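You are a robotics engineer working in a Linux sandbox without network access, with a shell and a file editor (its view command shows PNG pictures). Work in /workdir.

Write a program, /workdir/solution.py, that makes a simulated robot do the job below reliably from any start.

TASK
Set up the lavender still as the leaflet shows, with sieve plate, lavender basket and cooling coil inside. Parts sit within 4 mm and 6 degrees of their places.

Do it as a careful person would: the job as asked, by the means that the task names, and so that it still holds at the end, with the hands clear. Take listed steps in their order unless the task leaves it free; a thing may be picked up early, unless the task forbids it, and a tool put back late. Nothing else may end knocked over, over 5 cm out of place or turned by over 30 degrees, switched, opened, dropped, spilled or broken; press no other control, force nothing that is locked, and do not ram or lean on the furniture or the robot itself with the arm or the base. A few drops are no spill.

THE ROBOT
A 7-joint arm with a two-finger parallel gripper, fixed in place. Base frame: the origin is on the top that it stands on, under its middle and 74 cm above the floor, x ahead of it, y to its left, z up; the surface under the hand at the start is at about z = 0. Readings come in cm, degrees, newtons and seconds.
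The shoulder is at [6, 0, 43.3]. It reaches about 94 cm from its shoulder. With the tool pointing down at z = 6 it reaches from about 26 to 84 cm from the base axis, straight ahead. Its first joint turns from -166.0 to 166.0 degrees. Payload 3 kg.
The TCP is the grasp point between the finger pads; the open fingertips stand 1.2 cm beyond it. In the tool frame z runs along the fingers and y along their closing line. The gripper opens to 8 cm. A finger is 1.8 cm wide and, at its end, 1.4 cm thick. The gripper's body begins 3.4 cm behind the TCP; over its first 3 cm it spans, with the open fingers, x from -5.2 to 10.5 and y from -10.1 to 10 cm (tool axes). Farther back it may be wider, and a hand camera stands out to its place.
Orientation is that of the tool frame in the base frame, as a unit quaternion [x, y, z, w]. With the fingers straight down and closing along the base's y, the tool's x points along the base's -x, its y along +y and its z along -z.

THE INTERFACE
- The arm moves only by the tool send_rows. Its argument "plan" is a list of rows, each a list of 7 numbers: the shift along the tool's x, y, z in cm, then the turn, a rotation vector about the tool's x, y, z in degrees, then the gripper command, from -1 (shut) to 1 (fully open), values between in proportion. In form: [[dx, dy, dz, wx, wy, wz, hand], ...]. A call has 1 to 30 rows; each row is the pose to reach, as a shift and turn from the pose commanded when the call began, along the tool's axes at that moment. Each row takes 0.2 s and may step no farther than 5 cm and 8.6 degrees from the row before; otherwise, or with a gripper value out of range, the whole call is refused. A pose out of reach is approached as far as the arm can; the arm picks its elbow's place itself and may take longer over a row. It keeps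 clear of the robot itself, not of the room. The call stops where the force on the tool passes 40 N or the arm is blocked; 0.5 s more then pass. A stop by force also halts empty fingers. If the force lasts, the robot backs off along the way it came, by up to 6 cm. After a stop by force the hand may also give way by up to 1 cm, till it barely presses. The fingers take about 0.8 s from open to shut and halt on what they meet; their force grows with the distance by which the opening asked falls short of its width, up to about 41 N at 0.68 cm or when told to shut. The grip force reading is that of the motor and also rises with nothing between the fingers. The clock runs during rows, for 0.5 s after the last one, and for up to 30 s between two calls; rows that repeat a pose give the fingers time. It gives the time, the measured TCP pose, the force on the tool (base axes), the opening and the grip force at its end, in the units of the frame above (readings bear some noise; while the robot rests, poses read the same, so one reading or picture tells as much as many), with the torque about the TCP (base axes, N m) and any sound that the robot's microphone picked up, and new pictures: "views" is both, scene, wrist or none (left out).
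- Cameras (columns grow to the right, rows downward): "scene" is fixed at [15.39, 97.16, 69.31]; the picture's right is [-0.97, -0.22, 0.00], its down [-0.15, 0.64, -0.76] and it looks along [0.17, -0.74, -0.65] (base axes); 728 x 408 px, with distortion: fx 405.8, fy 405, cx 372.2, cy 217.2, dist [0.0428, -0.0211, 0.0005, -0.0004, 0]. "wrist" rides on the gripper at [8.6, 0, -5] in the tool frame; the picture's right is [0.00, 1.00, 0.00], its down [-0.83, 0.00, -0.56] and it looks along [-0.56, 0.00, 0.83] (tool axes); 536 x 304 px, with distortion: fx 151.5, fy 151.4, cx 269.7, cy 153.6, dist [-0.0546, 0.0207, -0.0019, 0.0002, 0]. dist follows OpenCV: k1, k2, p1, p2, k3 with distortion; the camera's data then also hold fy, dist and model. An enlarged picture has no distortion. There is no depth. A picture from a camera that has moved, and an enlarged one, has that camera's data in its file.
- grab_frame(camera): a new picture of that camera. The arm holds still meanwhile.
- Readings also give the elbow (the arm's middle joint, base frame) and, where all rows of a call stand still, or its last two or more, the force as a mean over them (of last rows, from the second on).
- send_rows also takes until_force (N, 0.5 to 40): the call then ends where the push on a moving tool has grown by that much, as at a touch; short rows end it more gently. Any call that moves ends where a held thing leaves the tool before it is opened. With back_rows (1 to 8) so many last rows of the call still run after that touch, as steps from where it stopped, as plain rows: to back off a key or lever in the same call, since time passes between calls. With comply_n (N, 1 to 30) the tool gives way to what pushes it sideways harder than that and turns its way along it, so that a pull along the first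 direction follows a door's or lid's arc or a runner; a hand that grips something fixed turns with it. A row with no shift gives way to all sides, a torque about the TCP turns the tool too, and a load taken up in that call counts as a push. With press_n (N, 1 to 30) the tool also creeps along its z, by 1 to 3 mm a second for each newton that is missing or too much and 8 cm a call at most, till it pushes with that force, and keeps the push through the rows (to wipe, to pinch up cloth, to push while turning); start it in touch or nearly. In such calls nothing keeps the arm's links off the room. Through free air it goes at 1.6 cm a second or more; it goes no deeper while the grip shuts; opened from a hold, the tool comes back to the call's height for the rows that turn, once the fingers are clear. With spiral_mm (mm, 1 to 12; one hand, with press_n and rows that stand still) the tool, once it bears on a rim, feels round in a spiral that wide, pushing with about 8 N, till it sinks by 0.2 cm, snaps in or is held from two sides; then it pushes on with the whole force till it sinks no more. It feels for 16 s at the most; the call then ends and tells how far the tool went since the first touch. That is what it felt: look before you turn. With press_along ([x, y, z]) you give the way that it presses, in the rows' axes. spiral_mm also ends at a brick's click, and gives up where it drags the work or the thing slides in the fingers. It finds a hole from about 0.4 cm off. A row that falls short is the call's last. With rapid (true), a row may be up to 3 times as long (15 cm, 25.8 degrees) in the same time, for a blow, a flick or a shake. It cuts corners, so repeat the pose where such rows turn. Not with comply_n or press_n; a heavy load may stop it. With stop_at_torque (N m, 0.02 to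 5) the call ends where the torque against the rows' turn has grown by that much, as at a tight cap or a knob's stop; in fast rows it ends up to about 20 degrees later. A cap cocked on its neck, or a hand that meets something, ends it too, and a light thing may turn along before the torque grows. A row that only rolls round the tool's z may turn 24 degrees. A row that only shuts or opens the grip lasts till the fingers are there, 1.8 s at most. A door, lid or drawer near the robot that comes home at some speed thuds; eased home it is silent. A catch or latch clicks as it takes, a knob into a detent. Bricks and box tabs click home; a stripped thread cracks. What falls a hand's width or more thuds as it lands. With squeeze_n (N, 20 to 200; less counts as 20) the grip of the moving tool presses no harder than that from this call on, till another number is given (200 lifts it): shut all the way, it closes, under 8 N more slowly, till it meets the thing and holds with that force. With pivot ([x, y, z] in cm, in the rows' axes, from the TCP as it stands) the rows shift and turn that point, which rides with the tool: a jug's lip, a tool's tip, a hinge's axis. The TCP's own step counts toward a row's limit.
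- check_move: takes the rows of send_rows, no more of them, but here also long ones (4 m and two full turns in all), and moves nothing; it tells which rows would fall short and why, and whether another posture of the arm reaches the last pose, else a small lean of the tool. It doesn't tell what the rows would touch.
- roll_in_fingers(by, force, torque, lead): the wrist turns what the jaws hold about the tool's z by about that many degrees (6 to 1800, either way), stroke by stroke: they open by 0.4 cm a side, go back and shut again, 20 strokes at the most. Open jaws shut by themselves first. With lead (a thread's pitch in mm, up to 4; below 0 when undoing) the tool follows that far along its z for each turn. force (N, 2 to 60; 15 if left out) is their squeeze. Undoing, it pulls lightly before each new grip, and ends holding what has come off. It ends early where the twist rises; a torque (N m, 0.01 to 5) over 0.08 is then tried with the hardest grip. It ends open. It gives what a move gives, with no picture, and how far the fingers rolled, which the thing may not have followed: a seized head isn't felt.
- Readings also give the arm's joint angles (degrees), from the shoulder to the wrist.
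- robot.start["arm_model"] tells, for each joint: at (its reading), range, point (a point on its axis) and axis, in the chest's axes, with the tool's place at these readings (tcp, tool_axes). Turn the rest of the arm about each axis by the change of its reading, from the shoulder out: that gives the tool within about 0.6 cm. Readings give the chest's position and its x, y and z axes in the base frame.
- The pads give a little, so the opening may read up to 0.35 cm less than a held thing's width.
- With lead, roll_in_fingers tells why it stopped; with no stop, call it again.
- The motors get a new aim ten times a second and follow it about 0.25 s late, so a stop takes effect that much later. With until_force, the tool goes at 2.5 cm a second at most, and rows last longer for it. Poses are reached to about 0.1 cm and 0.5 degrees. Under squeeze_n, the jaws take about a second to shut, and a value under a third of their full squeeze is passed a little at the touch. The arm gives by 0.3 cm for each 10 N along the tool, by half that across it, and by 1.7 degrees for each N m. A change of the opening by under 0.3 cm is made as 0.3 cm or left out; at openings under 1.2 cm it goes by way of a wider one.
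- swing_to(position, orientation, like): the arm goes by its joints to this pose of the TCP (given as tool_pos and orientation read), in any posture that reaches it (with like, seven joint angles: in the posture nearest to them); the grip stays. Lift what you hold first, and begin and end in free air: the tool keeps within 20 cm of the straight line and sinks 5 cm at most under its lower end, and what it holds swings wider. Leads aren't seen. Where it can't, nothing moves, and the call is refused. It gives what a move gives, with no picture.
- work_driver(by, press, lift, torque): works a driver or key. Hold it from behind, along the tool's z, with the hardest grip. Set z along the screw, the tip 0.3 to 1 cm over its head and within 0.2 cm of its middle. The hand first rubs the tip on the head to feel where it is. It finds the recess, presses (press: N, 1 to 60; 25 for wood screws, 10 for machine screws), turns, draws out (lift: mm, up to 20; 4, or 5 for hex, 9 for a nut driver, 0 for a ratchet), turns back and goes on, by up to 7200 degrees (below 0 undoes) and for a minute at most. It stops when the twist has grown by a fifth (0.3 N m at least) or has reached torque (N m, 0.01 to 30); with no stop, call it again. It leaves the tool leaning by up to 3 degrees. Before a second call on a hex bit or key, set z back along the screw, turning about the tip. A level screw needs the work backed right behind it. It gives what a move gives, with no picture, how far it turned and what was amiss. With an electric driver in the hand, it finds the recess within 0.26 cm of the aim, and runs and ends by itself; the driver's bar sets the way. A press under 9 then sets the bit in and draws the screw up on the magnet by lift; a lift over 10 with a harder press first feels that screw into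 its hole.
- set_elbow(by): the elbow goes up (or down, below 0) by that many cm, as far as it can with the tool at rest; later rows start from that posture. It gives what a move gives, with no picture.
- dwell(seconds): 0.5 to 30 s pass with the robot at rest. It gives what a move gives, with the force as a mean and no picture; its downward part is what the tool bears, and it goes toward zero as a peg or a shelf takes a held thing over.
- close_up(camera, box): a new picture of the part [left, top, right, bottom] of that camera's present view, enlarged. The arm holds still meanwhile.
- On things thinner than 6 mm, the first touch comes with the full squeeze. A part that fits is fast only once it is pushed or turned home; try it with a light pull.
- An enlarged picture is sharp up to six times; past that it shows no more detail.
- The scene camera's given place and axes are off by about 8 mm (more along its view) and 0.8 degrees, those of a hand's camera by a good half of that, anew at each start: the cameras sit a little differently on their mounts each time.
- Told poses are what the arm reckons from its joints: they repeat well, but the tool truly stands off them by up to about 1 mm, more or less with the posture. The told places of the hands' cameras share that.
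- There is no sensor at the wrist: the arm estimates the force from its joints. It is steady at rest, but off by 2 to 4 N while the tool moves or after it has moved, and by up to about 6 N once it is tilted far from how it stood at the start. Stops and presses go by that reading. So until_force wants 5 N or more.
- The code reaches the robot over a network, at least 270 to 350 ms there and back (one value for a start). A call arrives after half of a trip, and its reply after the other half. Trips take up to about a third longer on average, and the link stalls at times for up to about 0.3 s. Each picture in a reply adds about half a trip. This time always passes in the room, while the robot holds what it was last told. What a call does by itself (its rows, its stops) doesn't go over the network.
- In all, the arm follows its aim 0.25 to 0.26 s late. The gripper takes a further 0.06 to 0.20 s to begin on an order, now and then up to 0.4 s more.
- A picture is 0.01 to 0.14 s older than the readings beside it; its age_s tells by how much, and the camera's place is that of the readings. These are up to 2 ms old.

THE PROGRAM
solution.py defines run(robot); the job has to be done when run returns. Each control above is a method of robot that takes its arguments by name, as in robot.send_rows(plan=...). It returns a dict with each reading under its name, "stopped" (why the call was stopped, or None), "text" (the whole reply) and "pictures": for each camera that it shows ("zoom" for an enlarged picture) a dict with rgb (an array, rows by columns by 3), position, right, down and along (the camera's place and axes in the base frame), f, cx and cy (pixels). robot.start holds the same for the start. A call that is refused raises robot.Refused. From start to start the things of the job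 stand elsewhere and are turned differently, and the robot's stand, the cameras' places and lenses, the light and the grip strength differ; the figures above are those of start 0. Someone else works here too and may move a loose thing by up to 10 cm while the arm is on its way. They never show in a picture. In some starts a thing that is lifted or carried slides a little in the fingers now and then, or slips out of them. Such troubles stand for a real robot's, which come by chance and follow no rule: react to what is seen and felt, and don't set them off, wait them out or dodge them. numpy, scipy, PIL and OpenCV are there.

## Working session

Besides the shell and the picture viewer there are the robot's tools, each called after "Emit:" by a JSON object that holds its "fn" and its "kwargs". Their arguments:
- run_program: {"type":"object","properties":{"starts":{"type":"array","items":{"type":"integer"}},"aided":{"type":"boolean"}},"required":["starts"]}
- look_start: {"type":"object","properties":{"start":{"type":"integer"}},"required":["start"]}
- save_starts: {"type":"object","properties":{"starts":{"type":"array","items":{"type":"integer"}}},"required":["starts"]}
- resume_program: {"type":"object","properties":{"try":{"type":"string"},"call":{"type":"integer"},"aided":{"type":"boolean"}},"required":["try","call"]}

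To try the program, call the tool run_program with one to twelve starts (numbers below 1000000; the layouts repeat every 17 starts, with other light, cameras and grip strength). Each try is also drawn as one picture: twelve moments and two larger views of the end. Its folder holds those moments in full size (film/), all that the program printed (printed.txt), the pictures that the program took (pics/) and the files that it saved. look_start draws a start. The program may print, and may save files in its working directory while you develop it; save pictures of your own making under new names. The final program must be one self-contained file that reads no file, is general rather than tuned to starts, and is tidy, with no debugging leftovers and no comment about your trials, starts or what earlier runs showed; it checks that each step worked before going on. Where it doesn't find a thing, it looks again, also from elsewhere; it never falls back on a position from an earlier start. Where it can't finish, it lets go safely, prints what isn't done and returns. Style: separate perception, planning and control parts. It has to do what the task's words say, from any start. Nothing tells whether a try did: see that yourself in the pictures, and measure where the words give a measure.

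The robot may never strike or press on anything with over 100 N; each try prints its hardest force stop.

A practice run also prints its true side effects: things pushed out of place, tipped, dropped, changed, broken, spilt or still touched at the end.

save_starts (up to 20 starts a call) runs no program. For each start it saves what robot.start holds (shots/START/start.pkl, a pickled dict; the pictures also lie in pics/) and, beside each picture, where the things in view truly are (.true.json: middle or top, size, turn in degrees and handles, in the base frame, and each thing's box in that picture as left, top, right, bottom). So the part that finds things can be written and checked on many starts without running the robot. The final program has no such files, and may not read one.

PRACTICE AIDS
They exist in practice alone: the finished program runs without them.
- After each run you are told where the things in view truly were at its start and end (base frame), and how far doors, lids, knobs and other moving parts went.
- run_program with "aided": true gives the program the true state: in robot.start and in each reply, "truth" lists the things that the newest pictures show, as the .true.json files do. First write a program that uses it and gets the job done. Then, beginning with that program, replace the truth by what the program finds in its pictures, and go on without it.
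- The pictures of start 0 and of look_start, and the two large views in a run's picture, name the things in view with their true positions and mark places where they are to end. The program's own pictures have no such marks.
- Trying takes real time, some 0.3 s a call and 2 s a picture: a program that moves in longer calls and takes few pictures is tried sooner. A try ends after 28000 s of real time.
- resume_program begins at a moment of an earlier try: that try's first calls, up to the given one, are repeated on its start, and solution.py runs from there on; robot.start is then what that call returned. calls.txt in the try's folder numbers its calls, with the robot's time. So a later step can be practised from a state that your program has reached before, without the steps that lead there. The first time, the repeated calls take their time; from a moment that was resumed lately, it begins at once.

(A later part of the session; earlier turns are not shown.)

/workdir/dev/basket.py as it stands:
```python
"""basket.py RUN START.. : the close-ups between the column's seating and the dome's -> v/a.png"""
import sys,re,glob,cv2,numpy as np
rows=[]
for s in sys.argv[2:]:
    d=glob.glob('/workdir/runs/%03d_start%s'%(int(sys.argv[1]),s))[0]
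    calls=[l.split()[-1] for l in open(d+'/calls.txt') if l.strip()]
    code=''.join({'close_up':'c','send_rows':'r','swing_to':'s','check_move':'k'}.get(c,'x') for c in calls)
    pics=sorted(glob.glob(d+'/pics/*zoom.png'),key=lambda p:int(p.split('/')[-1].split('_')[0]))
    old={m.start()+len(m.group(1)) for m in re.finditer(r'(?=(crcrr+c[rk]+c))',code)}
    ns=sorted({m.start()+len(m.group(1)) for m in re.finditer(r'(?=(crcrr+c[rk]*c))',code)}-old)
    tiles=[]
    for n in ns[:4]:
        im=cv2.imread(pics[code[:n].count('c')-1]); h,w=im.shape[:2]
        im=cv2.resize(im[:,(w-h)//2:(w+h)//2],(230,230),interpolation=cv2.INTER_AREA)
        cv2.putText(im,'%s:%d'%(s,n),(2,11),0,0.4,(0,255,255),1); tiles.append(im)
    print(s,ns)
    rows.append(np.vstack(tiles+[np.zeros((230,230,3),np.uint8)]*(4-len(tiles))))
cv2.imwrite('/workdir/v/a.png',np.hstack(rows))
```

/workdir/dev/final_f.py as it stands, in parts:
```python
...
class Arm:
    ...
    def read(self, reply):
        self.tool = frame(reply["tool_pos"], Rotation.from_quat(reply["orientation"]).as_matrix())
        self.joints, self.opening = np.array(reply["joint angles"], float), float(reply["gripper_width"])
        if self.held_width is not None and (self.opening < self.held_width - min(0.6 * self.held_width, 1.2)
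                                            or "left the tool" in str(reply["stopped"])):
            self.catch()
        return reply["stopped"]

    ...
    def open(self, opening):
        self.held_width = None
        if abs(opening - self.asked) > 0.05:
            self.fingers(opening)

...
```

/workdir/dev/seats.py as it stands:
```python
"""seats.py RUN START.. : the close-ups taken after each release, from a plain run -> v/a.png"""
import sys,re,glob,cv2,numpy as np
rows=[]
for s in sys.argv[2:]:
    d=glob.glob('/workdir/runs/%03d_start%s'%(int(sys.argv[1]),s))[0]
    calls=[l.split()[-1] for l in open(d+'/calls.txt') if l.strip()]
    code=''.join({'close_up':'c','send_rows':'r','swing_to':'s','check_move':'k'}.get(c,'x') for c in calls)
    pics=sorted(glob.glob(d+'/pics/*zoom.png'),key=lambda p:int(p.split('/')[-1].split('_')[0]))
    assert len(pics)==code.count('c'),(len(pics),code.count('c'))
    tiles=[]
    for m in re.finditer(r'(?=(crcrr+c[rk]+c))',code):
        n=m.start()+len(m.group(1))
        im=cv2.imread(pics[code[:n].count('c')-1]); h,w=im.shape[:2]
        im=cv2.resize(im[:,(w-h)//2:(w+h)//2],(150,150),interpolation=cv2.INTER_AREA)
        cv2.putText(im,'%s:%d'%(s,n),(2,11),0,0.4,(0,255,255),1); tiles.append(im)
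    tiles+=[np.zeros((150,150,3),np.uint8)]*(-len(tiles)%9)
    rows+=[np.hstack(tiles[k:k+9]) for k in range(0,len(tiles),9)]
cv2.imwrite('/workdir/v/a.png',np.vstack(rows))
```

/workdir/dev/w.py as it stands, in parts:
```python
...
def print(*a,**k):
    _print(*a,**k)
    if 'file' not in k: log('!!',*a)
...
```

```bash
cd /workdir; python3 dev/seats.py 56 266 267 268 269 270 271; cp v/a.png v/b.png; python3 dev/basket.py 56 266 267 268 269 270 271; python3 -c "
import cv2; im=cv2.imread('/workdir/v/a.png'); cv2.imwrite('/workdir/v/a.png',im[:690])"; cat dev/stack.py; ls runs/056_start271; head -5 runs/056_start271/calls.txt
```

```text
266 [259, 449]
267 [249, 555]
268 [222, 456]
269 [231, 479]
270 [214, 444]
271 [274, 548]
"""stack.py : true end offsets of the stacked parts from the stand's axes, from the wrapper's logs"""
import pickle,glob,sys,numpy as np
np.set_printoptions(precision=2,suppress=True,linewidth=200)
rows=[]
for p in sorted(glob.glob('/workdir/runs/*/views.pkl')):
    if int(p.split('/')[-2][:3])<int(sys.argv[1]): continue
    try: V=pickle.load(open(p,'rb'))
    except Exception as e: continue
    T={}
    for v in V:
        for t in v['truth'] or []: T[t['name']]=t
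    if 'thermometer' not in T or abs(T['thermometer']['centre'][2]-33.1)>.2: continue
    s=T['still stand']; a=np.radians(s['yaw']); R=np.array([[np.cos(a),np.sin(a)],[-np.sin(a),np.cos(a)]])
    o={n:R@(np.array(T[n]['centre'][:2])-s['centre'][:2])-(x,0) for n,x in (('spirit burner',-7),('boiler',-7),('short column',-7),('onion dome',-7),('thermometer',-7),('blue flask',9),('funnel',9),('tall cooler',9),('cooling coil',9),('swan neck',1.05))}
    rows.append([np.linalg.norm(v) for v in o.values()])
    print(p.split('/')[-2],s['centre'],s['yaw'],np.array(rows[-1]),o['thermometer'],flush=True)
rows=np.array(rows); print(list(o)); print('rms',np.sqrt((rows**2).mean(0))); print('max',rows.max(0))
calls.txt
film
film.png
pics
printed.txt
solution.py
1 1.9 s send_rows
2 4.4 s swing_to
3 6.2 s swing_to
4 6.6 s close_up
5 7.1 s close_up
```

View /workdir/v/b.png

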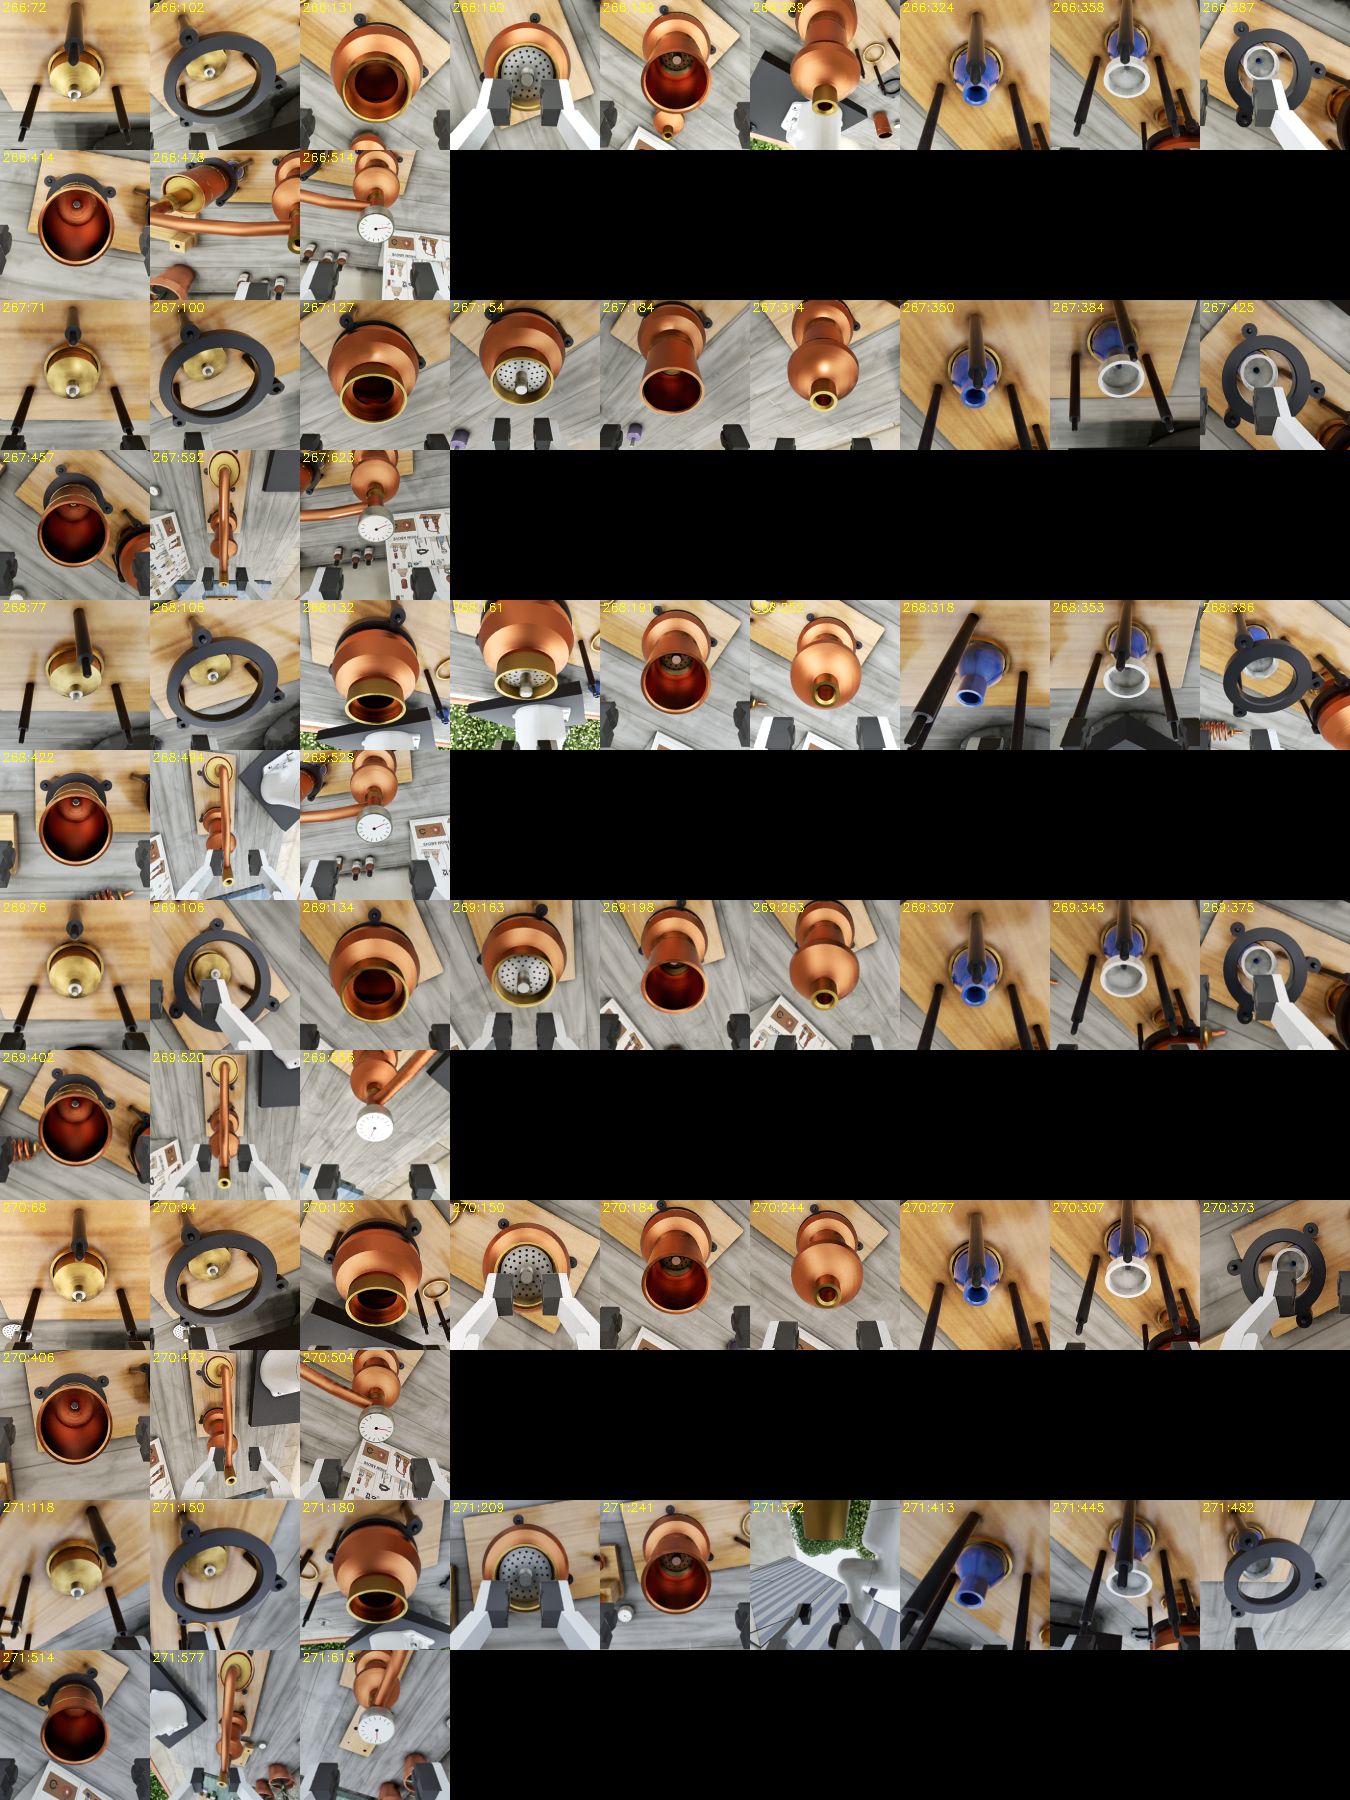

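View /workdir/v/a.png

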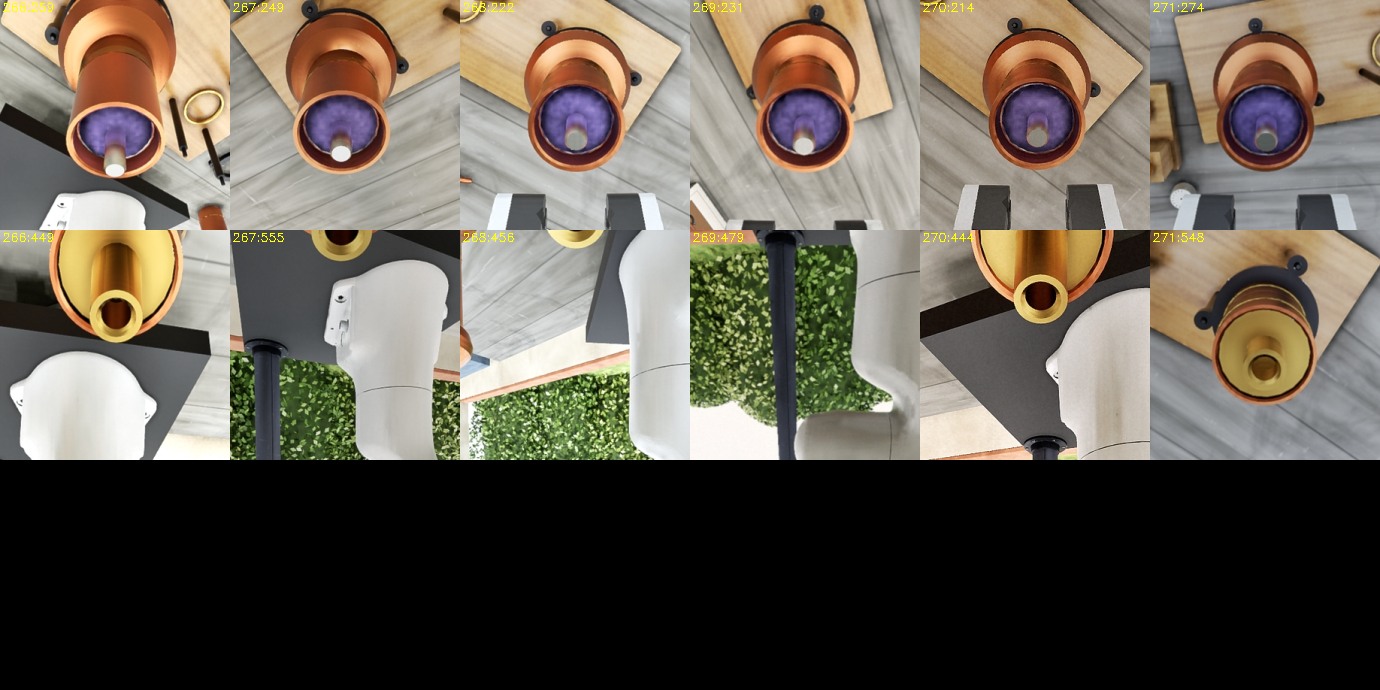

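```bash
cd /workdir; cat > dev/tol.py <<'E'
import numpy as np
# start: stand x y yaw | boiler | dome | thermometer x y yaw | cooler | coil | swan x y yaw | flask (or nan) | ring yaws
D='''254 28.6 -15.1 52 24.2 -20.7 24.1 -20.7 24.1 -20.7 52 34.1 -8.1 34.1 -8.1 29.1 -14.4 52 34.2 -8.0 51 172
255 27.9 8.0 -90 27.9 15.0 28.0 14.9 27.9 14.8 -90 28.0 -1.0 28.0 -1.1 28.0 6.9 -90 28.0 -0.9 -90 -90
256 25.3 -31.0 -94 25.8 -24.1 25.8 -24.1 25.8 -24.2 -93 24.7 -40.0 24.7 -40.0 25.3 -32.1 -93 24.8 -40.0 146 -94
257 26.4 23.7 -92 26.7 30.8 26.7 30.8 26.7 30.8 -91 26.0 14.8 26.0 14.8 26.3 22.8 -93 26.1 14.8 148 -92
258 28.3 15.7 -74 26.4 22.4 26.4 22.5 26.4 22.5 -73 30.9 7.0 30.9 7.0 28.6 14.8 -74 nan nan 166 -74
259 41.0 -5.7 169 47.9 -7.1 48.0 -7.0 48.0 -7.1 169 32.1 -4.1 32.2 -4.1 40.1 -5.5 169 32.2 -4.0 169 169
260 33.5 -8.6 -131 38.1 -3.3 38.1 -3.3 38.2 -3.3 -131 27.6 -15.3 27.6 -15.3 32.9 -9.3 -131 27.6 -15.4 -131 -11
261 26.3 7.7 -88 26.0 14.8 26.1 14.7 26.1 14.7 -87 26.7 -1.2 26.6 -1.2 26.3 6.7 -88 26.6 -1.3 32 -88
262 28.9 -14.6 -134 33.8 -9.6 33.8 -9.6 33.8 -9.6 -133 22.6 -21.2 22.6 -21.2 28.3 -15.4 -134 22.6 -21.1 106 106
263 27.1 -10.9 -137 32.3 -6.2 32.2 -6.1 32.1 -6.2 -137 20.5 -17.0 20.5 -17.0 26.3 -11.6 -137 20.4 -17.1 -17 -137
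264 27.1 -12.3 -137 32.2 -7.5 32.1 -7.6 32.1 -7.6 -136 20.6 -18.6 20.5 -18.6 26.3 -13.1 -137 20.5 -18.4 -17 -137
265 35.0 7.9 -174 42.0 8.7 42.0 8.7 41.9 8.7 -173 26.1 7.0 26.1 7.0 34.0 7.9 -174 26.2 7.1 -174 66
266 28.4 8.3 -91 28.6 15.3 28.5 15.3 28.5 15.3 -91 28.1 -0.8 28.1 -0.7 28.3 7.3 -91 28.1 -0.7 -92 -91
267 27.6 25.4 -91 27.8 32.5 27.7 32.5 27.8 32.6 -90 27.5 16.4 27.5 16.4 27.7 24.5 -91 27.5 16.3 149 29
268 26.6 -12.6 -136 31.6 -7.7 31.6 -7.7 31.6 -7.7 -135 20.1 -18.9 20.1 -18.9 25.9 -13.3 -136 20.1 -18.9 -136 -136
269 27.2 19.2 -93 27.6 26.2 27.7 26.2 27.6 26.2 -93 26.7 10.2 26.7 10.2 27.2 18.2 -93 26.8 10.1 27 -93
270 27.9 11.4 -90 27.8 18.5 27.8 18.5 27.8 18.5 -91 27.9 2.5 27.9 2.5 27.8 10.5 -90 27.9 2.4 150 -90
271 28.6 -15.1 52 24.2 -20.7 24.2 -20.7 24.2 -20.7 52 34.1 -8.1 34.1 -8.1 29.1 -14.4 52 34.2 -8.0 52 172'''
for l in D.split('\n'):
    v=np.array(l.split(),float); c=v[1:3]; a=np.radians(v[3]); u=np.array([np.cos(a),np.sin(a)])
    off=[np.linalg.norm(v[k:k+2]-c-x*u) for k,x in ((4,-7),(6,-7),(8,-7),(11,9),(13,9),(15,1.0),(18,9))]
    ang=[abs((v[k]-v[3]+p/2)%p-p/2) for k,p in ((10,360),(17,360),(20,120),(21,120))]
    print(int(v[0]),'worst offset %.1f mm, worst turn %.0f deg'%(10*np.nanmax(off),max(ang)))
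E
python3 dev/tol.py; cmp solution.py dev/final_f.py && cmp solution.py runs/056_start271/solution.py && cmp solution.py runs/054_start254/solution.py && echo "same file as tried"
echo "--- file access / debug words"; grep -nE "\bopen\(|pickle|truth|imwrite|np\.save|np\.load|time\.sleep|TODO|XXX|debug|\btrial\b|\brun [0-9]|start [0-9]|layout" solution.py | grep -v "arm.open\|self.open\|def open"
echo "--- prints"; grep -n "print(" solution.py
echo "--- unused names"; python3 - <<'E'
import ast,re
s=open('/workdir/solution.py').read(); t=ast.parse(s); names=set()
for n in ast.walk(t):
    if isinstance(n,(ast.FunctionDef,ast.ClassDef)): names.add(n.name)
    if isinstance(n,ast.Name) and isinstance(n.ctx,ast.Store): names.add(n.id)
    if isinstance(n,ast.alias): names.add(n.asname or n.name)
print([n for n in names if len(re.findall(r'\b%s\b'%re.escape(n),s))<2 and not n.startswith('_')])
E
echo "--- comments"; grep -nE "#" solution.py | grep -v "# ====" | cut -c1-170
```

```text
254 worst offset 2.1 mm, worst turn 1 deg
255 worst offset 2.0 mm, worst turn 0 deg
256 worst offset 1.8 mm, worst turn 1 deg
257 worst offset 1.3 mm, worst turn 1 deg
258 worst offset 1.3 mm, worst turn 1 deg
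259 worst offset 1.4 mm, worst turn 0 deg
260 worst offset 1.1 mm, worst turn 0 deg
261 worst offset 1.3 mm, worst turn 1 deg
262 worst offset 1.3 mm, worst turn 1 deg
263 worst offset 1.4 mm, worst turn 0 deg
264 worst offset 1.8 mm, worst turn 1 deg
265 worst offset 2.1 mm, worst turn 1 deg
266 worst offset 1.8 mm, worst turn 1 deg
267 worst offset 2.2 mm, worst turn 1 deg
268 worst offset 0.5 mm, worst turn 1 deg
269 worst offset 1.3 mm, worst turn 0 deg
270 worst offset 1.4 mm, worst turn 1 deg
271 worst offset 1.5 mm, worst turn 0 deg
same file as tried
--- file access / debug words
881:        def misses(trial):
882:            return np.concatenate([o.misses(inverse(s[1]) @ s[3]) for o, s in zip(outlines, sightings(trial))])
1254:        def trial(values):
1258:            return [(view, view.camera, body, trial(values), screens) for view, screens in sights]
1262:        found, colour = trial(values), colour_match(sightings(values))
--- prints
2389:                print(f"{part.name}: {trouble}")
2669:        print(f"Stopped: {trouble}.")
2671:    print(f"Not in place: {', '.join(undone)}." if undone else "The still is set up.")
--- unused names
['run']
--- comments
28:# Frames and small helpers (cm, degrees, newtons)
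129:# The arm's kinematics
151:            i, j = (2, 0) if k % 2 else (0, 1)  # the joints turn about z and y by turns
236:# Shapes: they give their edges, stop rays and tell distances
448:# What is known beforehand: the robot's own shape and the shapes of the things
452:PAD_AHEAD, PAD_BEHIND, PAD_ASIDE = 1.1, 0.6, 0.85  # how far a pad reaches from the TCP
454:CLEAR_SIGHT = unit([-0.4, 0.0, 0.92])  # a line of sight from the lens that passes well clear of the fingers
556:SOCKETS = (0, 0, 7.0), (0, 0, 14.0)  # the mouths for the swan neck, on the dome and on the coil
597:# The parts, in the order of the leaflet.
668:# What else stands on the table. The wall is behind the leaflet.
694:# Perception: fitting shapes to the edges in pictures
701:# The ranges of hue, saturation and brightness in which the materials show, once the table is a neutral grey.
919:# Perception: finding things in pictures
924:SECTOR = 130.0  # the work lies within this angle of straight ahead
926:# How far a pose may be off, along and about x, y and z.
1314:# Perception: what stands where on the table
1353:        self.table = None  # the sides of a piece of the floor plan that is known to be table
1354:        self.matches = []  # the finds of small things in the survey, true or false
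1563:# Planning: free space, grasps, ways in and out, and paths
1569:# How much wider than the part the fingers may open, and the cost of each gap.
1571:FULL_RESERVE = 1.8  # how far a part in a deep grip can slide down before it leaves the pads
1573:COSTLIEST, LYING_COST = 35.0, 12.0  # a part that is put down on its side has yet to be stood up
1574:LOOKOUT_HEIGHT = 13.5  # the empty hand comes in above every loose part
1576:Grasp = namedtuple("Grasp", "cost tool width")  # the tool's pose in the part's frame
1577:Goal = namedtuple("Goal", "pose depth cost", defaults=[0.0])  # where a part may be set, and how deep it goes in there
1578:# The tool's offsets at which it is past a seat's mouth, in free air with the part, and in free air without it.
1580:# The part's pose and its depth in the seat there; the way in and out, and the posture in which that way begins.
1583:# The hand where a push begins; its way; the offset and posture that it comes from; the part's pose after it.
1609:    # Balls that cover the arm: the joint whose frame holds the ball, its place in that frame, its radius.
1674:        beyond = (PAD_AHEAD - back) * sine + PAD_ASIDE * cosine  # how far the pads reach past the middle of the piece
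1963:    SWEEP = np.array([0.6, 0.6, 0.3, 0.5, 0.25, 0.25, 0.12])  # about how far a degree of each joint moves the hand
2060:# Control: the arm and the gripper
2083:    SHUT = 0.12  # at a smaller opening there is nothing between the fingers
2184:    SHARPNESS = 22.0  # pixels to a centimetre
2214:# Control: getting about, and finding things
2225:    SWEEP = ((-18, (0.25, 0.55)), (18, (0.35,)))  # the hand's tilt and the tiles' heights, stop by stop
2230:        self.failed = []  # tool poses that turned out to be blocked
2341:# Control: the job
2348:    MOST_STEPS, MOST_TRIES = 24, 5  # the steps for one part, and the tries at setting it down with one grip
2353:        self.grasp = self.intended = None  # how the part sits in the fingers, and how it was meant to
2354:        self.aim = None  # the tool pose that the hand is making for
2355:        self.origin = None  # the visit at which the held part was taken, and the tool's pose then
2357:        self.way_out = []  # tool poses that lead back to free air
2430:    # ---- picking ----
2519:    # ---- placing ----
2646:    # ---- ending ----
```

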